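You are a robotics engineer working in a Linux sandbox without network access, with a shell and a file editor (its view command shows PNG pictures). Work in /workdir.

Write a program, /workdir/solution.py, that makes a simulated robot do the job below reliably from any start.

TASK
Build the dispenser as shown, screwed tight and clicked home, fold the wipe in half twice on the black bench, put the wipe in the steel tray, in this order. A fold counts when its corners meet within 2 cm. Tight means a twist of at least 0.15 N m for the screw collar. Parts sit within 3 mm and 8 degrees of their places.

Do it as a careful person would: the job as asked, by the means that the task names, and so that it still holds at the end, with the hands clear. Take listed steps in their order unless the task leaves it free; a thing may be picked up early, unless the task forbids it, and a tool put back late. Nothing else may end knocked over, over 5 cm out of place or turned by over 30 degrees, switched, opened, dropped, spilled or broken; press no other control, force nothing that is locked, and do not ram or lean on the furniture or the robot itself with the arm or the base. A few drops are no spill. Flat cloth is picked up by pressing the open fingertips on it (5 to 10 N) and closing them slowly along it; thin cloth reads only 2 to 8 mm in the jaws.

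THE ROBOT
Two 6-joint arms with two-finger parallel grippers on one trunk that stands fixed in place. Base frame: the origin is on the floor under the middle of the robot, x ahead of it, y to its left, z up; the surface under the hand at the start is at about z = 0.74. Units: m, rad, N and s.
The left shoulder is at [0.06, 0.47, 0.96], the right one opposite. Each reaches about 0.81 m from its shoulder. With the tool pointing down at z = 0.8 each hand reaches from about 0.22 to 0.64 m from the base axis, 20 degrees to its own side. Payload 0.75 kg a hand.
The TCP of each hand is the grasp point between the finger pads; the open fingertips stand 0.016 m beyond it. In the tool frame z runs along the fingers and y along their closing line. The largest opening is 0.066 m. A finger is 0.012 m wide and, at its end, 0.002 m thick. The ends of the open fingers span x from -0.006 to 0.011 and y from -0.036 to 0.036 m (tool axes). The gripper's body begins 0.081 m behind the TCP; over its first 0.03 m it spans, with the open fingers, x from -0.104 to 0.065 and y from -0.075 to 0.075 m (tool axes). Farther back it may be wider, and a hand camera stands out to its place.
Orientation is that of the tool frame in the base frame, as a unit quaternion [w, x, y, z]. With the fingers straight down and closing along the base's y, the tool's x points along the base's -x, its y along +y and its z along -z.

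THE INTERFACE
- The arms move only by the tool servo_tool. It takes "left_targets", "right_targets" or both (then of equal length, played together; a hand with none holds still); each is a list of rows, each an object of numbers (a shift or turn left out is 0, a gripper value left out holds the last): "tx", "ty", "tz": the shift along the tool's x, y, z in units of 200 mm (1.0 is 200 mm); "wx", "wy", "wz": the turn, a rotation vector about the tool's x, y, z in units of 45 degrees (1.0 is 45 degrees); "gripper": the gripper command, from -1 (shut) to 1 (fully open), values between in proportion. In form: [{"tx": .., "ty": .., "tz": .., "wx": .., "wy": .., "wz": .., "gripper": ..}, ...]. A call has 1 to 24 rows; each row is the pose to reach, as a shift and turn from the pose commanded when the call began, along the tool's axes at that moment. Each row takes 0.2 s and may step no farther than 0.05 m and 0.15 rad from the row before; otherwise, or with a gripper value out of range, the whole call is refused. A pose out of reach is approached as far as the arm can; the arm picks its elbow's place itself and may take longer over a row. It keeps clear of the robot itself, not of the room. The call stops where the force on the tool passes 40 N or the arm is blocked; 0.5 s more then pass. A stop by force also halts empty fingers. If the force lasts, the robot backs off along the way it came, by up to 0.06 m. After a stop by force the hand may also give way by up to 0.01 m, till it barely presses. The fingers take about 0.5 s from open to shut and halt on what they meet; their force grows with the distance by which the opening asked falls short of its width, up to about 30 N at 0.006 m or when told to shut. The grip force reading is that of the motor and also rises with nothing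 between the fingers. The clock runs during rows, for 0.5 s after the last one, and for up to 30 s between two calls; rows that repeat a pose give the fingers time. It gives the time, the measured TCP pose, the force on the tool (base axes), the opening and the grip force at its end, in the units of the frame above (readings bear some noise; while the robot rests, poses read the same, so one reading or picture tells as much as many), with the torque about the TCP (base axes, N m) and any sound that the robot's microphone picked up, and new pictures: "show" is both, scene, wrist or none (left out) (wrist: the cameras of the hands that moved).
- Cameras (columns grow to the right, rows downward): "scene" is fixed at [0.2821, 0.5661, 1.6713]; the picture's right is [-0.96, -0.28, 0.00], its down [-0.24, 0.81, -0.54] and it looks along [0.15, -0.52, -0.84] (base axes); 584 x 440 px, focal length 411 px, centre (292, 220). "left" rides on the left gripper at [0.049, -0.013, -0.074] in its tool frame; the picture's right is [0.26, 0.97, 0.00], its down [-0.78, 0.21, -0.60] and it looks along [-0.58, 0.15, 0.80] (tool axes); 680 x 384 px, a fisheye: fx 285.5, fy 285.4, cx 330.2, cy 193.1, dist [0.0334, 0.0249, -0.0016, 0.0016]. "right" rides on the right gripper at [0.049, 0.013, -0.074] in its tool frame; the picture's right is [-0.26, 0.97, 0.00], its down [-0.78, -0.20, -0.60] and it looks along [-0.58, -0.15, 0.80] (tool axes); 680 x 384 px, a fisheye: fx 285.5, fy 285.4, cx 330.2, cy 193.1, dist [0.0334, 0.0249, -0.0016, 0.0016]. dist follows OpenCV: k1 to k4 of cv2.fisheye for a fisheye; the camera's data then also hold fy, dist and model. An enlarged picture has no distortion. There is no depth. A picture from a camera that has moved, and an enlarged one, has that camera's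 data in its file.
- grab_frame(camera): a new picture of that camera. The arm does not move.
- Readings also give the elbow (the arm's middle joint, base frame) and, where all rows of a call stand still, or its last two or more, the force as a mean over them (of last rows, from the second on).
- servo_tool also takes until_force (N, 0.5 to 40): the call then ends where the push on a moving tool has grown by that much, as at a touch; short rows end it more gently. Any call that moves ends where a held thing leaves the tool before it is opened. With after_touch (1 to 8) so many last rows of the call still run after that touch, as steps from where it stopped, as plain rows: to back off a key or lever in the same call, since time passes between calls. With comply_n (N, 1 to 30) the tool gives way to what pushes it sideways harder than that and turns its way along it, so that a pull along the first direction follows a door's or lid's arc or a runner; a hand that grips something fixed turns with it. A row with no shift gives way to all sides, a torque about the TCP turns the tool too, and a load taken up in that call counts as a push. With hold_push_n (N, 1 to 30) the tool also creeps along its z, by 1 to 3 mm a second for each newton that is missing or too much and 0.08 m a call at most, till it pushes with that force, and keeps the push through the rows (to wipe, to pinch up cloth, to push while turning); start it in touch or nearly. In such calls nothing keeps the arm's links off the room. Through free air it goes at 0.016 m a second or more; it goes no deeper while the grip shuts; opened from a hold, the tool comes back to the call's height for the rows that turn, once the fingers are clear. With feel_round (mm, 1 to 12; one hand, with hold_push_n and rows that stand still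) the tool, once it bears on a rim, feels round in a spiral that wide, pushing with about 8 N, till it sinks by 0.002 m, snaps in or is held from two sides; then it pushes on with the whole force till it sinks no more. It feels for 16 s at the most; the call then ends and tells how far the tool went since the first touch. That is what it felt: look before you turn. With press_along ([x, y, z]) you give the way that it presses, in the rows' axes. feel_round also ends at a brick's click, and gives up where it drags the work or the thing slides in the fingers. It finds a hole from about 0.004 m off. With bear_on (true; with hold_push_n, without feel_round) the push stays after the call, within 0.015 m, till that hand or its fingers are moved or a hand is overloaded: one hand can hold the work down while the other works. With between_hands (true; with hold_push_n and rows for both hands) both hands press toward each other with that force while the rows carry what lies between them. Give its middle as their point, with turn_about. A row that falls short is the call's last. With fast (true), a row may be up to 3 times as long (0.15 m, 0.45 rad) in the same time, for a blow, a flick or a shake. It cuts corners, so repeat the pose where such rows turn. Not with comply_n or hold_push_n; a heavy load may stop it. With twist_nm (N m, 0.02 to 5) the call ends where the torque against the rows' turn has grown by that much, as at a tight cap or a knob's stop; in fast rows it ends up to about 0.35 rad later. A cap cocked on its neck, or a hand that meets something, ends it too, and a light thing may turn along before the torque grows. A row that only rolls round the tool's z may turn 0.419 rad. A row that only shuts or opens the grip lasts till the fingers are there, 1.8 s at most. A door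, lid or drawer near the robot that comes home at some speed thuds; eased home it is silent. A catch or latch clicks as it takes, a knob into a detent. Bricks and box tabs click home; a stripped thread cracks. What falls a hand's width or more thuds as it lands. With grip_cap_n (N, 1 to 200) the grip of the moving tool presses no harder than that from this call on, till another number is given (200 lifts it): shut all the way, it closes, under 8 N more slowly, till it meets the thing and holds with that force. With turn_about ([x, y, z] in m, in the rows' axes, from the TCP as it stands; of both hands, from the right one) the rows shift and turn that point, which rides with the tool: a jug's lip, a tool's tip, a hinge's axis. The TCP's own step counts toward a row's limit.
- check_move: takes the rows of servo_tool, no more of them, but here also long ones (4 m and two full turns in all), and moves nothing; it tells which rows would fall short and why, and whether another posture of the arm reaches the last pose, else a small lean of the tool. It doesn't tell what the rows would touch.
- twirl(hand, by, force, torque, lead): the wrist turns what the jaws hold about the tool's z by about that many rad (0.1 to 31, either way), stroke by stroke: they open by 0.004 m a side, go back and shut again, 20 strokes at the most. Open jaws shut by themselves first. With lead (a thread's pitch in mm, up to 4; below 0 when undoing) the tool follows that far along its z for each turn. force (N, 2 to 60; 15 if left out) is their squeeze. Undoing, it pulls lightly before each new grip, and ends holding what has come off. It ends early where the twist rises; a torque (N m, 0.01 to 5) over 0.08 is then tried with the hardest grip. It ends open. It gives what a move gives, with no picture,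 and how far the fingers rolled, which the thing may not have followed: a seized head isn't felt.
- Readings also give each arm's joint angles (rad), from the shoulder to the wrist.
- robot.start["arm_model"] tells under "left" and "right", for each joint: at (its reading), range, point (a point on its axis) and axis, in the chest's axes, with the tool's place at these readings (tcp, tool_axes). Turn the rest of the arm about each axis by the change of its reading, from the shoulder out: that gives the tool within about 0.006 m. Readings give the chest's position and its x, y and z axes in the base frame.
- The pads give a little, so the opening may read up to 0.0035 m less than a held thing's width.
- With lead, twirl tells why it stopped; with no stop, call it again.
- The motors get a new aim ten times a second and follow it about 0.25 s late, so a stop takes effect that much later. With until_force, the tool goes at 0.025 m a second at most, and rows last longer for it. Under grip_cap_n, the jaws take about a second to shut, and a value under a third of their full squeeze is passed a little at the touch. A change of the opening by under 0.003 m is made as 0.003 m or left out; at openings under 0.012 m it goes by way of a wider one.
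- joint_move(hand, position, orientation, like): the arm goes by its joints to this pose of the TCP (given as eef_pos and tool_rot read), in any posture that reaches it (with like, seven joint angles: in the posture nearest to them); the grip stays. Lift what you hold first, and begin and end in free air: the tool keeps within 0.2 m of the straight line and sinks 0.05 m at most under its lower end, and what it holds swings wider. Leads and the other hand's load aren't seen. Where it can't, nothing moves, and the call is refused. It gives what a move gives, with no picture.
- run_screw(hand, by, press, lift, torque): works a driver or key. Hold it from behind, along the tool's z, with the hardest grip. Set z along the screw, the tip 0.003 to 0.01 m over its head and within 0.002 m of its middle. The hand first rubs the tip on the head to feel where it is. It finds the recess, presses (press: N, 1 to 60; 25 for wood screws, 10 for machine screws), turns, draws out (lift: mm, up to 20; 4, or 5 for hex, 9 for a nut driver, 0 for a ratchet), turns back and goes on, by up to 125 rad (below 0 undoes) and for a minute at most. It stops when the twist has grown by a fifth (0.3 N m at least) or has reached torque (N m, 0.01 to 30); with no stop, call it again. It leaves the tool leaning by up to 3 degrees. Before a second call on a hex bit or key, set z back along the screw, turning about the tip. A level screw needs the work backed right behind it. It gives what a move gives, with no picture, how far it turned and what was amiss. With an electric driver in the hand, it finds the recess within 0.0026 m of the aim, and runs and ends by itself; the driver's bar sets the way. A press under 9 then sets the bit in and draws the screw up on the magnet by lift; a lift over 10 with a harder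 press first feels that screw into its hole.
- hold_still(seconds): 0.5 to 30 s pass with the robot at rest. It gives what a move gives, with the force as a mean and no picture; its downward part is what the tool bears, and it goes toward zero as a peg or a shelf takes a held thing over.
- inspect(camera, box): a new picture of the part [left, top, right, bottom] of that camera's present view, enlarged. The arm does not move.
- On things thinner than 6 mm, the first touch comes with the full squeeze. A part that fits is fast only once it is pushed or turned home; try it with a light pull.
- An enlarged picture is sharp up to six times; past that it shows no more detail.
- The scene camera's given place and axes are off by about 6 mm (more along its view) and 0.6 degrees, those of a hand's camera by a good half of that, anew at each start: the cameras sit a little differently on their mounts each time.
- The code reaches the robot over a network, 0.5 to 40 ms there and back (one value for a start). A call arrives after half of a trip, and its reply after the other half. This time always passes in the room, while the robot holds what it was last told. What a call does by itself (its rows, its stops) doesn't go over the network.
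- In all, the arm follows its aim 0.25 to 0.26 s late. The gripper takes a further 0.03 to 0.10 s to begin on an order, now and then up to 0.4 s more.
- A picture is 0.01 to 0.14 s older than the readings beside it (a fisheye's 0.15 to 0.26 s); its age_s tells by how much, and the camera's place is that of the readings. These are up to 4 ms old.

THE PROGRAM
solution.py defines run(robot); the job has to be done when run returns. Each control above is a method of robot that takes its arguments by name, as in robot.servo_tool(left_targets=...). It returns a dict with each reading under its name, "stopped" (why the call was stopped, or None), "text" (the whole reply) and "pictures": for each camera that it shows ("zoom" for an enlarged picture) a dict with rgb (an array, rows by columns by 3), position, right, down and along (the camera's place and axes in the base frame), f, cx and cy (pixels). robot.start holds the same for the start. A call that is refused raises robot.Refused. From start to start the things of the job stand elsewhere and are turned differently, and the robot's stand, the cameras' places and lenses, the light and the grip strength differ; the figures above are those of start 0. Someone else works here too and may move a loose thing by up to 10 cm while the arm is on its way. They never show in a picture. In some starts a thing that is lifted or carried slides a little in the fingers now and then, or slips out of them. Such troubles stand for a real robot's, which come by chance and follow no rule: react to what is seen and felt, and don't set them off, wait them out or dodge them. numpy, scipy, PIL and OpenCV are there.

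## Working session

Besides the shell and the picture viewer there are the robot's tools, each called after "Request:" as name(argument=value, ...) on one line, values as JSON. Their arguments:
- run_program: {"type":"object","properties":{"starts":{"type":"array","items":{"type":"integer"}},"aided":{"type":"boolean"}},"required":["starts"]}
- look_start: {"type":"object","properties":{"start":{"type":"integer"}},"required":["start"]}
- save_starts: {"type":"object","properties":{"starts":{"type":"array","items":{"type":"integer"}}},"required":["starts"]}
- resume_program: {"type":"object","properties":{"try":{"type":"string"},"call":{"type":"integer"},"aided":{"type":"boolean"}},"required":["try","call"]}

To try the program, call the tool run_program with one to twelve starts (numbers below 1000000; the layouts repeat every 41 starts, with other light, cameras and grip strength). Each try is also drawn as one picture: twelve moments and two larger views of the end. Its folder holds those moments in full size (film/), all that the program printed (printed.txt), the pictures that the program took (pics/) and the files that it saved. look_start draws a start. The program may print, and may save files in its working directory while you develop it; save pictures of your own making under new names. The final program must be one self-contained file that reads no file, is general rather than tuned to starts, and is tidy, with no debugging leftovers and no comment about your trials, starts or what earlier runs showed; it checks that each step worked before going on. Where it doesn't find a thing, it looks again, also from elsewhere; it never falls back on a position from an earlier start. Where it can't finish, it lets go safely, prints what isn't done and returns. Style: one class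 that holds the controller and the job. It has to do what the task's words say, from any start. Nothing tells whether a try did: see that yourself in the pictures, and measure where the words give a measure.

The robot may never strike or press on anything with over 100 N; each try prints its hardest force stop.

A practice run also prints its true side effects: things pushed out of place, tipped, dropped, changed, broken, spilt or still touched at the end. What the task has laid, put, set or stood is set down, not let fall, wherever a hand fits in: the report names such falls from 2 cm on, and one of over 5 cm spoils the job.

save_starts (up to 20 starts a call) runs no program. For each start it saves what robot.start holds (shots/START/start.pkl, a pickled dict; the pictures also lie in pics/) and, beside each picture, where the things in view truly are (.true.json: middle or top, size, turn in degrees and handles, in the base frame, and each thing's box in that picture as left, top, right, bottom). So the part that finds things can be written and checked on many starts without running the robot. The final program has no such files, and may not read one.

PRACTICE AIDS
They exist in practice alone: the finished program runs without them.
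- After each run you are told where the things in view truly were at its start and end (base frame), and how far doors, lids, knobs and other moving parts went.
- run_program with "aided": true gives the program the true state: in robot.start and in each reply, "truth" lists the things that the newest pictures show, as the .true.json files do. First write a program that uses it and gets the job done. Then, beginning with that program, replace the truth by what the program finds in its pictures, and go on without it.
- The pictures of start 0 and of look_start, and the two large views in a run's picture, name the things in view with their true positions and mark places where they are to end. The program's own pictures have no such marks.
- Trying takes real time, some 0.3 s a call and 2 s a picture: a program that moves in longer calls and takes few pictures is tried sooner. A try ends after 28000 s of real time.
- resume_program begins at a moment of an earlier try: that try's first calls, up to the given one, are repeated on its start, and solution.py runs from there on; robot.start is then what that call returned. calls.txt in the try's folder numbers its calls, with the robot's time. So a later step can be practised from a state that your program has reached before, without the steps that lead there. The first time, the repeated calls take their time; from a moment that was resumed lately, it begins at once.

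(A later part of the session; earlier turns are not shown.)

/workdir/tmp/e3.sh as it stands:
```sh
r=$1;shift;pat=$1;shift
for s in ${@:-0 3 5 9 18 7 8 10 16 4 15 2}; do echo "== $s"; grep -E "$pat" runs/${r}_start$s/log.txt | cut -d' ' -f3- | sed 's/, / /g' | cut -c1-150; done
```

```bash
cd /workdir && bash tmp/e3.sh 036 "PLAN|STACK|MISHAP|!!|OUTSIDE" 8 12 11 14 47 1
```

```text
== 8
PLAN 1 28.9 l6.2 r1.8 ((573 138 0) (310 -13 0) (383 -139 0) (645 13 0))
STACK 1 laid (0 0 1) (-22 34 0) max 40
STACK 1 laid (0 0 1) (27 -22 0) max 35
STACK 1 found (0 0 1) (-22 34 0) max 40
STACK 1 found (0 0 1) (27 -22 0) max 35
PLAN 2 19.2 l7.1 r10.4 ((472 92 0) (533 -39 0) (396 -103 0) (335 28 0))
MISHAP a corner of the wipe is not where it was
STACK 2 found (-148 31 1) (31 -26 0) (324 -8 0) (299 -33 0) max 324
PLAN 2 19.2 l7.2 r10.4 ((472 92 0) (533 -39 0) (395 -103 0) (334 28 0))
MISHAP a corner of the wipe is not where it was
STACK 2 found (-148 31 1) (31 -25 0) (324 -8 0) (299 -33 0) max 324
PLAN 2 19.2 l7.2 r10.4 ((472 92 0) (533 -39 0) (395 -103 0) (335 29 0))
MISHAP a corner of the wipe is not where it was
== 12
PLAN 1 30.2 l2.6 r2.4 ((396 -129 0) (611 86 0) (508 188 0) (294 -26 0))
STACK 1 laid (0 0 1) (17 -12 0) max 21
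STACK 1 laid (0 0 1) (-47 41 0) max 62
STACK 1 found (0 0 1) (17 -12 0) max 21
STACK 1 found (0 0 1) (-47 41 0) max 62
PLAN 9 42.0 l0.4 l0.3 ((396 -129 0) (611 86 0) (508 188 0) (294 -26 0))
STACK 9 slid (0 0 1) (17 -12 0) max 21
STACK 9 slid (0 0 1) (-41 35 0) max 54
STACK 9 found (0 0 1) (17 -12 0) max 21
STACK 9 found (0 0 1) (-41 35 0) max 54
PLAN 9 41.5 l0.4 l0.4 ((396 -129 0) (611 86 0) (508 188 0) (294 -26 0))
STACK 9 slid (0 0 1) (17 -12 0) max 21
STACK 9 slid (0 0 1) (-42 35 0) max 55
STACK 9 found (0 0 1) (17 -12 0) max 21
STACK 9 found (0 0 1) (-42 35 0) max 55
PLAN 9 41.5 l0.4 l0.4 ((396 -129 0) (611 86 0) (508 188 0) (294 -26 0))
STACK 9 slid (0 0 1) (17 -12 0) max 21
STACK 9 slid (0 0 1) (-41 36 0) max 55
STACK 9 found (0 0 1) (17 -12 0) max 21
STACK 9 found (0 0 1) (-41 36 0) max 55
PLAN 9 41.5 l0.4 l0.4 ((396 -129 0) (611 86 0) (508 188 0) (294 -26 0))
STACK 9 slid (0 0 1) (17 -12 0) max 21
STACK 9 slid (0 0 1) (-42 34 0) max 54
STACK 9 found (0 0 1) (17 -12 0) max 21
STACK 9 found (0 0 1) (-42 34 0) max 54
PLAN 2 201.6 r9.7 l188.0 ((507 -15 0) (406 88 0) (297 -17 0) (399 -121 0))
MISHAP a corner of the wipe is not where it was
STACK 2 found (-123 -2 1) (-15 15 0) (270 6 0) (296 54 0) max 313
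PLAN 9 41.5 l0.4 l0.4 ((396 -129 0) (611 86 0) (508 188 0) (294 -26 0))
STACK 9 slid (0 0 1) (18 -12 0) max 22
STACK 9 slid (0 0 1) (-43 34 0) max 54
STACK 9 found (0 0 1) (18 -12 0) max 22
STACK 9 found (0 0 1) (-43 34 0) max 54
PLAN 9 41.4 l0.4 l0.4 ((396 -129 0) (611 86 0) (508 188 0) (294 -26 0))
STACK 9 slid (0 0 1) (17 -12 0) max 21
STACK 9 slid (0 0 1) (-42 34 0) max 54
STACK 9 found (0 0 1) (17 -12 0) max 21
STACK 9 found (0 0 1) (-42 34 0) max 54
PLAN 9 41.4 l0.4 l0.4 ((396 -129 0) (611 86 0) (508 188 0) (294 -26 0))
STACK 9 slid (0 0 1) (19 -12 0) max 22
STACK 9 slid (0 0 1) (-42 34 0) max 54
STACK 9 found (0 0 1) (19 -12 0) max 22
STACK 9 found (0 0 1) (-42 34 0) max 54
PLAN 9 41.3 l0.4 l0.4 ((396 -129 0) (611 86 0) (508 188 0) (294 -26 0))
STACK 9 slid (0 0 1) (18 -13 0) max 22
STACK 9 slid (0 0 1) (-42 34 0) max 54
STACK 9 found (0 0 1) (18 -13 0) max 22
STACK 9 found (0 0 1) (-42 34 0) max 54
PLAN 9 41.3 l0.4 l0.4 ((396 -129 0) (611 86 0) (508 188 0) (294 -26 0))
STACK 9 slid (0 0 1) (18 -11 0) max 21
STACK 9 slid (0 0 1) (-42 34 0) max 54
STACK 9 found (0 0 1) (18 -11 0) max 21
STACK 9 found (0 0 1) (-42 34 0) max 54
PLAN 2 202.0 r10.3 l188.0 ((508 -11 0) (404 90 0) (299 -18 0) (403 -119 0))
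MISHAP a corner of the wipe is not where it was
STACK 2 found (-123 -2 1) (-14 15 0) (271 7 0) (297 54 0) max 314
PLAN 9 41.4 l0.4 l0.4 ((396 -129 0) (611 86 0) (508 188 0) (294 -26 0))
STACK 9 slid (0 0 1) (18 -13 0) max 22
STACK 9 slid (0 0 1) (-41 34 0) max 54
STACK 9 found (0 0 1) (18 -13 0) max 22
STACK 9 found (0 0 1) (-41 34 0) max 54
PLAN 9 41.4 l0.4 l0.4 ((396 -129 0) (611 86 0) (508 188 0) (294 -26 0))
STACK 9 slid (0 0 1) (18 -13 0) max 22
STACK 9 slid (0 0 1) (-41 34 0) max 53
STACK 9 found (0 0 1) (18 -13 0) max 22
STACK 9 found (0 0 1) (-41 34 0) max 53
PLAN 9 41.3 l0.4 l0.4 ((396 -129 0) (611 86 0) (508 188 0) (294 -26 0))
STACK 9 slid (0 0 1) (18 -13 0) max 22
STACK 9 slid (0 0 1) (-41 35 0) max 54
STACK 9 found (0 0 1) (18 -13 0) max 22
STACK 9 found (0 0 1) (-41 35 0) max 54
PLAN 9 41.4 l0.4 l0.4 ((396 -129 0) (611 86 0) (508 188 0) (294 -26 0))
STACK 9 slid (0 0 1) (17 -12 0) max 21
STACK 9 slid (0 0 1) (-42 34 0) max 54
STACK 9 found (0 0 1) (17 -12 0) max 21
STACK 9 found (0 0 1) (-42 34 0) max 54
PLAN 9 41.6 l0.4 l0.4 ((396 -129 0) (611 86 0) (508 188 0) (294 -26 0))
STACK 9 slid (0 0 1) (18 -11 0) max 21
STACK 9 slid (0 0 1) (-42 34 0) max 54
STACK 9 found (0 0 1) (18 -11 0) max 21
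STACK 9 found (0 0 1) (-42 34 0) max 54
PLAN 2 202.1 r10.4 l188.0 ((509 -10 0) (406 91 0) (300 -17 0) (403 -118 0))
MISHAP a corner of the wipe is not where it was
== 11
PLAN 1 48.7 l2.6 r1.8 ((322 -122 0) (584 -274 0) (657 -148 0) (394 3 0))
STACK 1 laid (0 0 1) (-2 7 0) max 7
STACK 1 laid (0 0 1) (6 6 2) max 9
STACK 1 found (0 0 1) (-2 7 0) max 7
STACK 1 found (0 0 1) (6 6 2) max 9
PLAN 9 52.8 r0.3 r0.2 r0.2 ((322 -218 0) (624 -218 0) (624 -73 0) (322 -73 0))
STACK 9 slid (0 0 1) (-2 7 0) max 8
STACK 9 slid (0 0 1) (29 8 1) max 30
STACK 9 found (0 0 1) (-2 7 0) max 8
STACK 9 found (0 0 1) (29 8 1) max 30
PLAN 2 28.4 r8.2 l11.8 ((483 -231 0) (500 -87 0) (350 -70 0) (333 -214 0))
  !! servo_tool stopped in row 11 (right hand): the force on the tool passed its limit at 42 N (the readings are from after the stop); the commanded p
  !! servo_tool stopped in row 3 (right hand): the force on the tool passed its limit at 43 N (the readings are from after the stop); the commanded po
  !! servo_tool stopped in row 3 (right hand): the force on the tool passed its limit at 40 N (the readings are from after the stop); the commanded po
  !! servo_tool stopped in row 1 (right hand): the force on the tool passed its limit at 40 N (the readings are from after the stop); the commanded po
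STACK 2 laid (19 -7 1) (4 15 1) (-12 28 11) (-5 26 13) max 32
STACK 2 smooth (26 -11 1) (3 15 1) (-14 27 4) (-11 25 6) max 30
STACK 2 smooth (27 -8 1) (3 15 1) (-13 27 4) (-8 23 6) max 30
STACK 2 found (27 -8 1) (3 15 1) (-13 27 4) (-8 23 6) max 30
PLAN 3 9.7 r0.6 
STACK 3 laid (-13 11 1) (6 16 1) (-3 35 9) (13 14 8) max 37
OUTSIDE 8268
MISHAP the wipe is not in the tray
== 14
PLAN 1 33.9 l4.5 r0.8 ((587 141 0) (372 -73 0) (475 -176 0) (689 38 0))
STACK 1 laid (0 0 5) (22 -23 -4) max 32
STACK 1 laid (0 0 1) (-6 40 0) max 40
STACK 1 found (0 0 5) (22 -23 -4) max 32
STACK 1 found (0 0 1) (-6 40 0) max 40
PLAN 2 24.3 l10.8 r10.8 ((483 42 0) (581 -65 0) (470 -167 0) (372 -61 0))
  !! servo_tool stopped in row 6 (right hand): the held thing left the tool; the commanded pose is now the measured one
  !! servo_tool stopped in row 3 (right hand): the held thing left the tool; the commanded pose is now the measured one
STACK 2 laid (-10 1 1) (-21 55 11) (110 114 1) (14 19 16) max 158
STACK 2 smooth (0 -5 1) (-25 53 9) (101 121 1) (4 21 14) max 157
STACK 2 smooth (0 -5 1) (-25 53 9) (101 121 1) (4 21 14) max 157
STACK 2 found (0 -5 1) (-25 53 9) (101 121 1) (4 21 14) max 157
PLAN 3 2.1 r0.5 
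STACK 3 laid (23 -26 23) (-38 39 -15) (87 122 -21) (-2 15 -9) max 151
OUTSIDE 9427
MISHAP the wipe is not in the tray
== 47
PLAN 1 58.7 l2.9 r1.7 ((348 -121 0) (610 -273 0) (683 -147 0) (420 5 0))
STACK 1 laid (0 0 1) (1 0 8) max 8
STACK 1 laid (0 0 1) (3 15 1) max 16
STACK 1 found (0 0 1) (1 0 8) max 8
STACK 1 found (0 0 1) (3 15 1) max 16
PLAN 9 53.3 r0.2 r0.2 r0.3 ((367 -217 0) (670 -217 0) (670 -72 0) (367 -72 0))
STACK 9 slid (0 0 1) (0 0 8) max 8
STACK 9 slid (0 0 1) (4 15 1) max 15
STACK 9 found (0 0 1) (0 0 8) max 8
STACK 9 found (0 0 1) (4 15 1) max 15
PLAN 9 51.2 r0.2 r0.2 r0.2 ((347 -217 0) (650 -217 0) (650 -72 0) (347 -72 0))
STACK 9 slid (0 0 1) (0 0 8) max 8
STACK 9 slid (0 0 1) (3 14 1) max 15
STACK 9 found (0 0 1) (0 0 8) max 8
STACK 9 found (0 0 1) (3 14 1) max 15
PLAN 2 31.2 r7.5 l13.5 ((510 -230 0) (526 -86 0) (376 -70 0) (360 -214 0))
  !! servo_tool stopped in row 9 (right hand): the force on the tool passed its limit at 40 N (the readings are from after the stop); the commanded po
  !! servo_tool stopped in row 3 (right hand): the force on the tool passed its limit at 40 N (the readings are from after the stop); the commanded po
  !! servo_tool stopped in row 20 (right hand): the held thing left the tool; the commanded pose is now the measured one
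STACK 2 laid (25 -17 1) (15 7 1) (-22 39 4) (123 133 26) max 183
STACK 2 smooth (30 -19 1) (15 6 1) (-22 36 4) (119 137 26) max 184
STACK 2 smooth (32 -19 1) (14 6 1) (-21 35 5) (109 143 21) max 181
STACK 2 found (32 -19 1) (14 6 1) (-21 35 5) (109 143 21) max 181
PLAN 3 10.9 r0.6 
STACK 3 laid (-13 13 1) (21 0 2) (-7 31 0) (28 54 3) max 61
OUTSIDE 13462
MISHAP the wipe is not in the tray
== 1
PLAN 1 38.9 l1.2 r2.6 ((306 -18 0) (569 -170 0) (641 -44 0) (379 107 0))
STACK 1 laid (0 0 1) (1 -2 0) max 2
STACK 1 laid (0 0 1) (1 9 1) max 9
STACK 1 found (0 0 1) (1 -2 0) max 2
STACK 1 found (0 0 1) (1 9 1) max 9
PLAN 2 38.5 r7.1 l14.4 ((463 -91 0) (547 27 0) (423 114 0) (339 -4 0))
STACK 2 laid (10 -6 1) (5 6 1) (14 27 22) (40 32 12) max 52
STACK 2 smooth (15 -4 1) (5 5 1) (7 19 10) (35 31 10) max 48
STACK 2 smooth (14 0 1) (5 5 1) (8 18 10) (38 29 10) max 49
STACK 2 found (14 0 1) (5 5 1) (8 18 10) (38 29 10) max 49
PLAN 3 389.8 r374.9 
  !! servo_tool right hand out of reach approached as far as the arm can: row 3 (row 3: joint 2 at its end (1 is at the shoulder); short by 0.006 m an
  !! servo_tool right hand out of reach approached as far as the arm can: row 1 (row 1: joint 2 at its end (1 is at the shoulder); short by 0.008 m an
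  !! servo_tool right hand out of reach approached as far as the arm can: row 1 (row 1: joint 2 at its end (1 is at the shoulder); short by 0.007 m an
  !! servo_tool right hand out of reach approached as far as the arm can: row 1 (row 1: joint 2 at its end (1 is at the shoulder); short by 0.007 m an
  !! servo_tool right hand out of reach approached as far as the arm can: row 1 (row 1: joint 2 at its end (1 is at the shoulder); short by 0.006 m an
  !! servo_tool right hand out of reach approached as far as the arm can: row 1 (row 1: joint 2 at its end (1 is at the shoulder); short by 0.006 m an
  !! servo_tool right hand out of reach approached as far as the arm can: row 1 (row 1: joint 2 at its end (1 is at the shoulder); short by 0.006 m an
  !! servo_tool right hand out of reach approached as far as the arm can: row 1 (row 1: joint 2 at its end (1 is at the shoulder); short by 0.008 m an
  !! servo_tool right hand out of reach approached as far as the arm can: row 1 (row 1: joint 2 at its end (1 is at the shoulder); short by 0.005 m an
  !! servo_tool right hand out of reach approached as far as the arm can: row 2 (row 2: joint 2 at its end (1 is at the shoulder); short by 0.008 m an
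STACK 3 laid (140 -35 1) (-14 16 0) (-29 39 0) (-115 76 17) max 139
OUTSIDE 7955
MISHAP the wipe is not in the tray
```

```bash
cd /workdir && for s in 8 12 14; do echo == $s; awk '/PLAN (2|9)/{exit} {print}' runs/036_start$s/log.txt | grep -E "PLAN|SEEN|AT |stance|WIDTHS|OUTLINE|GAUGE" | cut -d' ' -f3- | sed 's/, / /g' | cut -c1-220; done
```

```text
== 8
GAUGE [-1.3 -2.7 -0. ]
OUTLINE [ 0.546 -0.114] [0.513 0.187] [211.6 155.5] [ 245.  -141.6] [0.302 0.303 0.299 0.303] [0.302 0.302 0.303 0.303]
PLAN 1 28.9 l6.2 r1.8 ((573 138 0) (310 -13 0) (383 -139 0) (645 13 0))
SEEN 1 l (0 -2) truth (-2 -2 1) bare 531 blunt 0.7 #2
stance left [0.225 0.147 0.74 ] yaw -27.3656 lean -0.4900 cost 2.0235 seen [-0.1  2.1  0. ]
SEEN 1 r (0 1) truth (2 -1 1) bare 523 blunt 0.9 #3
stance right [ 0.255 -0.128  0.74 ] yaw 39.3908 lean -0.2450 cost 1.0600 seen [-0.3  1.   0. ]
WIDTHS 0.0025 0.0012
stances hang ((1 bend 37 35 yaw -148 59 17)) ((0 bend 20 26 yaw 16 -39 23))
stances land ((2 bend 58 22 yaw -156 100 6)) ((0 bend 7 21 yaw 19 7 13))
stances return ((2 bend 54 28 yaw -140 80 12) (-1 bend 44 17 yaw -154 67 4)) ((0 bend 2 17 yaw 6 -13 8) (-4 bend 34 4 yaw -8 -74 -9))
SEEN 1 l (23 -17) truth (34 -33 1) bare 259 blunt 7.2 #4
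SEEN 1 r (-23 34) truth (-25 40 1) bare 569 blunt 4.5 #5
stances hang ((1 bend 37 35 yaw -148 59 17)) ((0 bend 20 26 yaw 16 -39 23))
stances land ((2 bend 58 22 yaw -156 100 6)) ((0 bend 7 21 yaw 19 7 13))
stances return ((2 bend 54 28 yaw -140 80 12) (-1 bend 44 17 yaw -154 67 4)) ((0 bend 2 17 yaw 6 -13 8) (-4 bend 34 4 yaw -8 -74 -9))
SEEN 1 l (24 -17) truth (35 -33 1) bare 269 blunt 6.7 #6
SEEN 1 r (-24 35) truth (-27 42 1) bare 575 blunt 5.1 #7
stances hang ((1 bend 37 35 yaw -148 59 17)) ((0 bend 20 26 yaw 16 -39 23))
stances land ((2 bend 58 22 yaw -156 100 6)) ((0 bend 7 21 yaw 19 7 13))
stances return ((2 bend 54 28 yaw -140 80 12) (-1 bend 44 17 yaw -154 67 4)) ((0 bend 2 17 yaw 6 -13 8) (-4 bend 34 4 yaw -8 -74 -9))
SEEN 1 l (20 -17) truth (30 -34 1) bare 246 blunt 5.9 #8
SEEN 1 r (-21 35) truth (-23 40 1) bare 562 blunt 4.1 #9
stances hang ((1 bend 37 35 yaw -148 59 17)) ((0 bend 20 26 yaw 16 -39 23))
stances land ((2 bend 58 22 yaw -156 100 6)) ((0 bend 7 21 yaw 19 7 13))
stances return ((2 bend 54 28 yaw -140 80 12) (-1 bend 44 17 yaw -154 67 4)) ((0 bend 2 17 yaw 6 -13 8) (-4 bend 34 4 yaw -8 -74 -9))
SEEN 1 l (23 -17) truth (34 -33 1) bare 238 blunt 6.3 #10
SEEN 1 r (-21 34) truth (-24 40 1) bare 565 blunt 4.3 #11
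stances hang ((1 bend 37 35 yaw -148 59 17)) ((0 bend 20 26 yaw 16 -39 23))
stances land ((2 bend 58 22 yaw -156 100 6)) ((0 bend 7 21 yaw 19 7 13))
stances return ((2 bend 54 28 yaw -140 80 12) (-1 bend 44 17 yaw -154 67 4)) ((0 bend 2 17 yaw 6 -13 8) (-4 bend 34 4 yaw -8 -74 -9))
SEEN 1 l (23 -16) truth (33 -36 1) bare 263 blunt 6.2 #12
SEEN 1 r (-21 37) truth (-23 43 1) bare 572 blunt 4.9 #13
stances approach ((1 bend 44 12 yaw -105 41 -11) (-2 bend 37 12 yaw -82 20 -5)) ((0 bend 0 6 yaw -22 -20 -5) (-4 bend 11 1 yaw -28 -41 -11))
SEEN 1 l (24 -33) truth (11 9 10) (33 -36 1) bare 515 blunt 7.0 #14
SEEN 1 r (-23 38) truth (-23 43 1) bare 519 blunt 4.9 #15
stances lay ((1 bend 35 13 yaw -96 20 -5)) ((0 bend 0 5 yaw -27 -20 -5))
AT 1 down l tip (8 18 5) corners (7 -1 0) (34 -34 1) w 2.5
AT 1 down r tip (11 18 14) corners (8 16 15) (-25 43 1) w 0.6
OUTLINE [0.601 0.15 ] [0.311 0.015] [ 0.38  -0.123] [0.666 0.016] [0.32  0.154 0.318 0.149] [0.303 0.145 0.303 0.145]
== 12
GAUGE [-3.6  1.4 -0. ]
OUTLINE [ 232.  -146.9] [ 0.534 -0.119] [0.502 0.18 ] [199.2 151.6] [0.303 0.301 0.304 0.3  ] [0.304 0.303 0.304 0.302]
PLAN 1 30.2 l2.6 r2.4 ((396 -129 0) (611 86 0) (508 188 0) (294 -26 0))
SEEN 1 l (0 -3) truth (0 -1 1) bare 535 blunt 2.2 #2
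stance left [0.491 0.17  0.74 ] yaw -129.2405 lean -0.1000 cost 0.4744 seen [0.2 2.9 0. ]
SEEN 1 r (0 0) truth (1 0 1) bare 526 blunt 0.9 #3
stance right [ 0.521 -0.108  0.74 ] yaw 152.1585 lean -0.2940 cost 1.7903 seen [ 0.1 -0.2  0. ]
WIDTHS 0.0011 0.0022
stances hang ((1 bend 61 16 yaw -138 -106 21)) ((0 bend 3 29 yaw 56 0 21))
stances land ((0 bend 6 12 yaw -135 -11 11)) ((0 bend 3 23 yaw 56 -11 11))
stances return ((0 bend 5 12 yaw -146 -11 11) (-4 bend 11 7 yaw -144 -21 0)) ((0 bend 0 22 yaw 68 -11 11) (-4 bend 19 14 yaw 62 21 0))
SEEN 1 l (-13 36) truth (-16 40 1) bare 553 blunt 2.6 #4
SEEN 1 r (49 -30) truth (55 -32 1) bare 442 blunt 4.9 #5
stances hang ((1 bend 61 16 yaw -138 -106 21)) ((0 bend 3 29 yaw 56 0 21))
stances land ((0 bend 6 12 yaw -135 -11 11)) ((0 bend 3 23 yaw 56 -11 11))
stances return ((0 bend 5 12 yaw -146 -11 11) (-4 bend 11 7 yaw -144 -21 0)) ((0 bend 0 22 yaw 68 -11 11) (-4 bend 19 14 yaw 62 21 0))
SEEN 1 l (3 35) truth (-1 39 1) bare 537 blunt 2.2 #6
SEEN 1 r (55 -29) truth (59 -30 1) bare 411 blunt 3.0 #7
stances hang ((1 bend 61 16 yaw -138 -106 21)) ((0 bend 3 29 yaw 56 0 21))
stances land ((0 bend 6 12 yaw -135 -11 11)) ((0 bend 3 23 yaw 56 -11 11))
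stances return ((0 bend 5 12 yaw -146 -11 11) (-4 bend 11 7 yaw -144 -21 0)) ((0 bend 0 22 yaw 68 -11 11) (-4 bend 19 14 yaw 62 21 0))
SEEN 1 l (-7 35) truth (-11 40 1) bare 559 blunt 2.9 #8
SEEN 1 r (49 -29) truth (53 -31 1) bare 466 blunt 2.8 #9
stances hang ((1 bend 61 16 yaw -138 -106 21)) ((0 bend 3 29 yaw 56 0 21))
stances land ((0 bend 6 12 yaw -135 -11 11)) ((0 bend 3 23 yaw 56 -11 11))
stances return ((0 bend 5 12 yaw -146 -11 11) (-4 bend 11 7 yaw -144 -21 0)) ((0 bend 0 22 yaw 68 -11 11) (-4 bend 19 14 yaw 62 21 0))
SEEN 1 l (-2 33) truth (-6 37 1) bare 544 blunt 2.8 #10
SEEN 1 r (52 -27) truth (57 -27 1) bare 490 blunt 2.8 #11
stances hang ((1 bend 61 16 yaw -138 -106 21)) ((0 bend 3 29 yaw 56 0 21))
stances land ((0 bend 6 12 yaw -135 -11 11)) ((0 bend 3 23 yaw 56 -11 11))
stances return ((0 bend 5 12 yaw -146 -11 11) (-4 bend 11 7 yaw -144 -21 0)) ((0 bend 0 22 yaw 68 -11 11) (-4 bend 19 14 yaw 62 21 0))
SEEN 1 l (-1 34) truth (-4 38 1) bare 534 blunt 2.0 #12
SEEN 1 r (50 -28) truth (54 -29 1) bare 451 blunt 2.8 #13
stances approach ((0 bend 21 4 yaw -176 -42 0) (-4 bend 26 2 yaw -181 -53 -11)) ((0 bend 1 11 yaw 96 -21 0) (-4 bend 16 3 yaw 103 -53 -11))
stances lay ((1 bend 26 2 yaw -181 -53 -11)) ((0 bend 4 3 yaw 102 -32 -11))
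AT 1 down l tip (11 18 11) corners (-4 38 1) (13 21 8) w 0.4
AT 1 down r tip (11 14 10) corners (54 -29 1) (0 6 0) w 2.2
OUTLINE [ 0.371 -0.15 ] [0.595 0.071] [0.497 0.188] [264.9 -17.7] [0.314 0.153 0.31  0.17 ] [0.303 0.145 0.303 0.145]
== 14
GAUGE [ 0.5  6.3 -0. ]
OUTLINE [ 0.65  -0.282] [0.666 0.019] [0.373 0.04 ] [ 0.346 -0.26 ] [0.301 0.293 0.301 0.305] [0.303 0.304 0.301 0.305]
PLAN 1 33.9 l4.5 r0.8 ((587 141 0) (372 -73 0) (475 -176 0) (689 38 0))
SEEN 1 l (-12 -1) truth (-10 -3 1) bare 532 blunt 0.7 #2
stance left [0.372 0.029 0.74 ] yaw -49.7038 lean 0.1500 cost 0.5374 seen [-12.2   2.6   0. ]
SEEN 1 r (0 0) truth (0 1 1) bare 523 blunt 1.0 #3
stance right [ 0.359 -0.249  0.74 ] yaw 40.2765 lean -0.1000 cost 0.4316 seen [-0.1 -0.3  0. ]
WIDTHS 0.0021 0.0018
stances hang ((0 bend 30 2 yaw -133 53 11)) ((0 bend 6 24 yaw 46 -11 32))
stances land ((2 bend 60 5 yaw -130 106 0)) ((0 bend 6 12 yaw 47 11 11))
stances return ((1 bend 52 0 yaw -120 95 11) (-2 bend 34 17 yaw -138 64 0)) ((0 bend 1 18 yaw 35 0 21) (-4 bend 46 4 yaw 21 -85 0))
SEEN 1 l (32 -20) truth (35 68 1) bare 338 blunt 0.1 #4
SEEN 1 r (-7 -23) truth (-5 -22 1) bare 533 blunt 1.7 #5
stances approach ((1 bend 31 6 yaw -93 64 0) (-3 bend 24 12 yaw -89 53 32)) ((0 bend 3 11 yaw 6 -11 11) (-4 bend 20 4 yaw 0 -42 0))
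SEEN 1 l (0 -28) truth (3 67 1) bare 450 blunt 1.0 #6
SEEN 1 r (-4 -22) truth (-3 -21 1) bare 538 blunt 1.6 #7
stances lay ((2 bend 24 12 yaw -89 53 32)) ((0 bend 4 4 yaw 1 0 0))
AT 1 down l tip (10 18 12) corners (1 10 21) (-4 53 1) w 2.1
AT 1 down r tip (11 18 12) corners (-1 9 13) (-4 -22 1) w 1.8
OUTLINE [0.602 0.16 ] [ 0.347 -0.077] [ 0.448 -0.176] [0.675 0.047] [0.348 0.141 0.318 0.135] [0.303 0.145 0.303 0.145]
OUTLINE [ 0.448 -0.176] [0.675 0.047] [0.602 0.16 ] [ 0.347 -0.077] [0.318 0.135 0.348 0.141] [0.301 0.293 0.301 0.305]
OUTLINE [0.598 0.152] [ 0.347 -0.077] [ 0.45  -0.178] [0.676 0.046] [0.34  0.144 0.318 0.132] [0.303 0.145 0.303 0.145]
OUTLINE [ 0.45  -0.178] [0.676 0.046] [0.598 0.152] [ 0.347 -0.077] [0.318 0.132 0.34  0.144] [0.301 0.293 0.301 0.305]
OUTLINE [0.595 0.151] [ 0.348 -0.077] [ 0.448 -0.175] [0.676 0.047] [0.337 0.14  0.318 0.132] [0.303 0.145 0.303 0.145]
```

```bash
cd /workdir && ls runs/036_start8 | grep jpg | tr '\n' ' '; ls runs/036_start0 | grep jpg | tr '\n' ' '; cat tools/m.py
```

```text
t00_wipe.jpg t01_found.jpg t02_corner.jpg t03_corner.jpg t04_corner.jpg t05_corner.jpg t06_corner.jpg t07_corner.jpg t08_corner.jpg t09_corner.jpg t10_corner.jpg t11_corner.jpg t12_corner.jpg t13_corner.jpg t14_corner.jpg t15_corner.jpg t16_down.jpg t17_laid.jpg t18_wipe.jpg t19_found.jpg t20_corner.jpg t21_corner.jpg t22_wipe.jpg t23_found.jpg t24_corner.jpg t25_corner.jpg t26_wipe.jpg t27_found.jpg t28_corner.jpg t29_corner.jpg t00_wipe.jpg t01_found.jpg t02_corner.jpg t03_corner.jpg t04_corner.jpg t05_corner.jpg t06_corner.jpg t07_corner.jpg t08_down.jpg t09_laid.jpg t10_wipe.jpg t11_found.jpg t12_slid.jpg t13_wipe.jpg t14_found.jpg t15_corner.jpg t16_corner.jpg t17_corner.jpg t18_down.jpg t19_laid.jpg t20_smooth.jpg t21_smooth.jpg t22_wipe.jpg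 t23_found.jpg t24_wipe.jpg t25_corner.jpg t26_down.jpg t27_laid.jpg t28_tray.jpg t29_wipe.jpg t30_wipe.jpg t31_wipe.jpg import sys,re
from PIL import Image, ImageDraw
cols,w,h=map(int,sys.argv[1:4]);files=sys.argv[4:]
M=Image.new('RGB',(w*cols,h*((len(files)+cols-1)//cols)));d=ImageDraw.Draw(M)
for k,f in enumerate(files):
    i=Image.open(f).convert('RGB');s=min(w/i.width,h/i.height);i=i.resize((int(i.width*s),int(i.height*s)),Image.LANCZOS)
    M.paste(i,((k%cols)*w,(k//cols)*h));d.text(((k%cols)*w+3,(k//cols)*h+3),re.sub(r'.*start|\.jpg|\.png','',f),fill=(255,255,0))
M.save('/workdir/tmp/m.jpg',quality=90)
```

```bash
cd /workdir && python tools/m.py 3 520 400 runs/036_start8/t17_laid.jpg runs/036_start12/t15_laid.jpg runs/036_start14/t09_laid.jpg runs/036_start8/t04_corner.jpg runs/036_start14/t04_corner.jpg runs/036_start0/t28_tray.jpg; for s in 0 3 16 13 19 2 11 47 1; do echo == $s; awk '/PLAN (2|9)/{exit} {print}' runs/036_start$s/log.txt | grep -E "PLAN|SEEN|AT |OUTLINE" | cut -d' ' -f3- | sed 's/, / /g' | cut -c1-120; done
```

```text
== 0
OUTLINE [ 295.6 -175.5] [ 0.598 -0.191] [0.612 0.112] [0.307 0.127] [0.303 0.303 0.305 0.303] [0.304 0.303 0.304 0.302]
PLAN 1 27.0 l2.1 r0.8 ((525 145 0) (311 -69 0) (413 -172 0) (628 43 0))
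SEEN 1 l (0 -3) truth (1 -2 1) bare 528 blunt 0.8 #2
SEEN 1 r (0 1) truth (0 3 1) bare 522 blunt 0.9 #3
SEEN 1 l (11 3) truth (15 2 1) bare 549 blunt 2.8 #4
SEEN 1 r (-4 -2) truth (-4 -1 1) bare 531 blunt 1.3 #5
SEEN 1 l (1 1) truth (6 0 1) bare 556 blunt 2.9 #6
SEEN 1 r (-5 -1) truth (-6 1 1) bare 535 blunt 2.0 #7
AT 1 down l tip (9 17 8) corners (2 7 7) (6 1 1) w 1.4
AT 1 down r tip (11 17 11) corners (2 11 7) (-8 1 1) w 1.8
OUTLINE [0.534 0.134] [298.9 -58.4] [ 0.39  -0.175] [0.635 0.029] [0.304 0.147 0.319 0.146] [0.303 0.145 0.303 0.145]
== 3
OUTLINE [ 0.638 -0.169] [0.634 0.131] [0.33  0.131] [ 0.336 -0.169] [0.3   0.304 0.3   0.302] [0.303 0.303 0.302 0.303]
PLAN 1 27.8 l2.2 r0.7 ((524 129 0) (310 -85 0) (412 -188 0) (627 27 0))
SEEN 1 l (0 -1) truth (0 -2 1) bare 525 blunt 1.0 #2
SEEN 1 r (0 -1) truth (1 0 1) bare 517 blunt 1.0 #3
SEEN 1 l (28 -5) truth (30 -5 1) bare 550 blunt 2.5 #4
SEEN 1 r (23 6) truth (21 6 1) bare 516 blunt 1.0 #5
SEEN 1 l (-1 0) truth (2 0 1) bare 538 blunt 2.2 #6
SEEN 1 r (-1 1) truth (-1 0 1) bare 513 blunt 1.0 #7
AT 1 down l tip (9 18 6) corners (2 14 18) (-1 0 1) w 2.2
AT 1 down r tip (12 16 12) corners (5 11 10) (1 1 1) w 1.8
OUTLINE [0.543 0.119] [ 0.331 -0.097] [ 0.427 -0.199] [0.652 0.024] [0.303 0.14  0.317 0.145] [0.303 0.145 0.303 0.145]
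== 16
OUTLINE [ 0.63  -0.182] [0.634 0.12 ] [0.33  0.126] [ 0.328 -0.176] [0.302 0.304 0.302 0.302] [0.303 0.303 0.304 0.304]
PLAN 1 27.9 l3.3 r0.9 ((571 141 0) (308 -10 0) (381 -136 0) (643 16 0))
SEEN 1 l (0 -3) truth (-1 -1 1) bare 525 blunt 0.1 #2
SEEN 1 r (0 2) truth (2 0 1) bare 516 blunt 0.9 #3
SEEN 1 l (4 9) truth (6 9 1) bare 547 blunt 2.7 #4
SEEN 1 r (-10 -7) truth (-10 -7 1) bare 527 blunt 1.5 #5
SEEN 1 l (0 1) truth (11 7 12) (3 1 1) bare 555 blunt 3.5 #6
SEEN 1 r (-5 0) truth (-3 0 1) bare 450 blunt 1.7 #7
AT 1 down l tip (11 18 9) corners (0 4 1) (1 0 0) w 2.0
AT 1 down r tip (12 17 12) corners (3 9 7) (-5 2 1) w 2.0
OUTLINE [0.565 0.129] [293.1  -0.7] [ 0.351 -0.13 ] [0.639 0.006] [0.301 0.141 0.319 0.144] [0.303 0.145 0.303 0.145]
== 13
OUTLINE [ 0.371 -0.283] [ 0.673 -0.275] [0.661 0.025] [0.383 0.015] [0.302 0.3   0.278 0.298] [0.303 0.302 0.302 0.301]
PLAN 1 61.8 l2.6 r0.7 ((484 69 0) (405 -223 0) (545 -261 0) (624 32 0))
SEEN 1 l (-26 -1) truth (-26 -2 1) bare 171 blunt 1.0 #2
SEEN 1 r (-1 0) truth (1 -1 1) bare 526 blunt 1.5 #3
SEEN 1 l (-5 11) truth (-5 12 1) bare 526 blunt 1.3 #4
SEEN 1 r (6 -10) truth (6 -10 1) bare 455 blunt 1.5 #5
SEEN 1 l (-1 2) truth (1 2 1) bare 515 blunt 1.8 #6
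SEEN 1 r (-5 0) truth (-4 0 1) bare 520 blunt 1.4 #7
AT 1 down l tip (9 17 7) corners (-2 10 16) (2 1 1) w 1.5
AT 1 down r tip (12 16 12) corners (7 10 13) (-1 1 1) w 1.5
OUTLINE [0.47  0.054] [ 0.396 -0.237] [ 0.539 -0.277] [0.618 0.026] [0.3   0.148 0.313 0.151] [0.303 0.145 0.303 0.145]
== 19
OUTLINE [ 0.674 -0.206] [0.672 0.096] [0.368 0.096] [ 0.372 -0.204] [0.302 0.304 0.3   0.302] [0.303 0.303 0.303 0.303]
PLAN 1 29.0 l3.2 r0.8 ((564 127 0) (350 -87 0) (452 -190 0) (666 25 0))
SEEN 1 l (0 -3) truth (1 -3 1) bare 529 blunt 1.0 #2
SEEN 1 r (2 -1) truth (1 0 1) bare 518 blunt 1.0 #3
SEEN 1 l (-2 7) truth (1 6 1) bare 533 blunt 2.2 #4
SEEN 1 r (-7 -6) truth (-8 -6 1) bare 530 blunt 1.6 #5
SEEN 1 l (0 1) truth (9 10 15) (4 1 1) bare 551 blunt 2.1 #6
SEEN 1 r (-4 -1) truth (-5 0 1) bare 473 blunt 1.0 #7
AT 1 down l tip (10 18 12) corners (2 7 8) (2 -1 1) w 1.9
AT 1 down r tip (11 17 12) corners (1 8 6) (-2 1 1) w 1.9
OUTLINE [0.558 0.123] [ 0.337 -0.084] [ 0.434 -0.191] [0.664 0.03 ] [0.302 0.144 0.319 0.141] [0.303 0.145 0.303 0.145]
== 2
OUTLINE [ 0.366 -0.195] [ 0.665 -0.161] [0.629 0.139] [0.325 0.105] [0.302 0.302 0.306 0.303] [0.303 0.303 0.303 0.302]
PLAN 1 29.2 l3.4 r0.8 ((566 131 0) (351 -84 0) (454 -186 0) (668 28 0))
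SEEN 1 l (1 0) truth (0 1 1) bare 530 blunt 0.6 #2
SEEN 1 r (1 1) truth (1 -1 1) bare 521 blunt 1.0 #3
SEEN 1 l (33 8) truth (35 9 1) bare 550 blunt 2.1 #4
SEEN 1 r (23 -6) truth (22 -5 1) bare 530 blunt 1.6 #5
SEEN 1 l (-1 2) truth (2 3 1) bare 539 blunt 1.9 #6
SEEN 1 r (-3 0) truth (19 13 16) (-1 1 1) bare 540 blunt 1.6 #7
AT 1 down l tip (8 18 5) corners (-2 15 13) (1 0 1) w 2.2
AT 1 down r tip (12 17 12) corners (11 14 1) (1 1 0) w 2.1
OUTLINE [0.576 0.1  ] [ 0.36  -0.107] [ 0.457 -0.211] [0.68  0.012] [0.299 0.143 0.315 0.136] [0.303 0.145 0.303 0.145]
== 11
OUTLINE [ 0.615 -0.259] [0.625 0.044] [0.327 0.055] [ 0.313 -0.246] [0.303 0.297 0.301 0.303] [0.304 0.303 0.301 0.304]
PLAN 1 48.7 l2.6 r1.8 ((322 -122 0) (584 -274 0) (657 -148 0) (394 3 0))
SEEN 1 l (-8 -2) truth (-9 -1 1) bare 498 blunt 0.2 #2
SEEN 1 r (0 1) truth (1 -1 1) bare 522 blunt 0.8 #3
SEEN 1 l (22 6) truth (22 7 2) bare 535 blunt 1.9 #4
SEEN 1 r (34 -1) truth (51 2 1) bare 587 blunt 4.2 #5
SEEN 1 l (-1 2) truth (0 4 2) bare 536 blunt 2.5 #6
SEEN 1 r (-2 2) truth (13 11 12) (13 4 1) bare 549 blunt 3.2 #7
AT 1 down l tip (14 17 10) corners (5 8 14) (0 5 2) w 1.8
AT 1 down r tip (11 18 8) corners (4 8 3) (6 1 1) w 1.8
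OUTLINE [ 0.346 -0.113] [ 0.606 -0.258] [ 0.686 -0.143] [0.427 0.019] [0.297 0.14  0.306 0.154] [0.303 0.145 0.303 0.145
== 47
OUTLINE [ 0.4   -0.336] [ 0.702 -0.351] [ 0.711 -0.05 ] [ 0.446 -0.042] [0.303 0.301 0.265 0.298] [0.304 0.302 0.304 0.3
OUTLINE [ 0.399 -0.335] [ 0.701 -0.351] [ 0.712 -0.052] [ 0.407 -0.035] [0.302 0.299 0.305 0.3  ] [0.304 0.302 0.304 0.3
PLAN 1 58.7 l2.9 r1.7 ((348 -121 0) (610 -273 0) (683 -147 0) (420 5 0))
SEEN 1 l (-1 -2) truth (0 0 1) bare 523 blunt 0.4 #3
SEEN 1 r (2 -1) truth (2 -3 1) bare 523 blunt 1.5 #4
SEEN 1 l (-21 21) truth (-26 23 1) bare 521 blunt 0.6 #5
SEEN 1 r (0 -18) truth (1 -21 1) bare 235 blunt 2.6 #6
SEEN 1 l (0 4) truth (0 8 1) bare 525 blunt 1.3 #7
SEEN 1 r (-10 -2) truth (-11 -6 1) bare 0 blunt 21.6 #8
AT 1 down l tip (13 15 8) corners (9 2 15) (0 8 1) w 1.7
AT 1 down r tip (9 17 6) corners (-2 7 5) (-11 -6 1) w 2.0
OUTLINE [ 0.362 -0.157] [ 0.626 -0.299] [ 0.707 -0.17 ] [ 0.434 -0.022] [0.3   0.152 0.311 0.153] [0.303 0.145 0.303 0.1
== 1
OUTLINE [ 0.576 -0.208] [0.595 0.094] [289.1 113.1] [ 275.7 -187.2] [0.303 0.306 0.301 0.301] [0.302 0.304 0.301 0.302]
PLAN 1 38.9 l1.2 r2.6 ((306 -18 0) (569 -170 0) (641 -44 0) (379 107 0))
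SEEN 1 l (0 -2) truth (-1 -1 1) bare 523 blunt 0.8 #2
SEEN 1 r (0 0) truth (0 -2 1) bare 524 blunt 0.9 #3
SEEN 1 l (29 4) truth (32 4 1) bare 561 blunt 3.8 #4
SEEN 1 r (12 -5) truth (12 -4 1) bare 529 blunt 1.5 #5
SEEN 1 l (-1 -1) truth (4 1 1) bare 556 blunt 4.3 #6
SEEN 1 r (-2 1) truth (-1 1 1) bare 476 blunt 1.1 #7
AT 1 down l tip (15 17 9) corners (4 7 6) (6 2 1) w 1.8
AT 1 down r tip (11 18 11) corners (4 8 12) (-2 1 1) w 1.8
OUTLINE [ 0.331 -0.002] [ 0.574 -0.173] [ 0.668 -0.052] [0.418 0.121] [0.298 0.153 0.304 0.151] [0.303 0.145 0.303 0.145Traceback (most recent call last):
  File "/workdir/tools/m.py", line 6, in <module>
    i=Image.open(f).convert('RGB');s=min(w/i.width,h/i.height);i=i.resize((int(i.width*s),int(i.height*s)),Image.LANCZOS)
      ~~~~~~~~~~^^^
    fp = builtins.open(filename, "rb")
FileNotFoundError: [Errno 2] No such file or directory: 'runs/036_start12/t15_laid.jpg'
```

View /workdir/tmp/m.jpg

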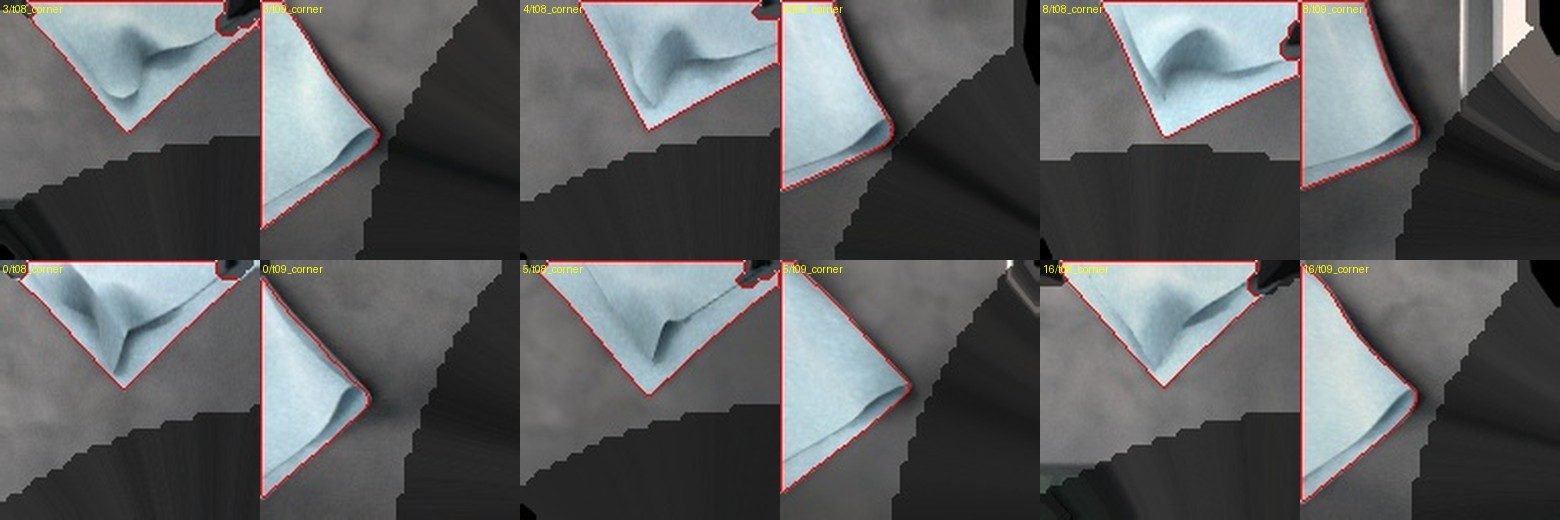

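```bash
cd /workdir && python tools/m.py 3 520 400 runs/036_start8/t17_laid.jpg $(ls runs/036_start12/*laid.jpg | head -1) $(ls runs/036_start14/*laid.jpg | head -1) runs/036_start8/t04_corner.jpg runs/036_start14/t04_corner.jpg runs/036_start0/t28_tray.jpg
```

```text
(no output)
```

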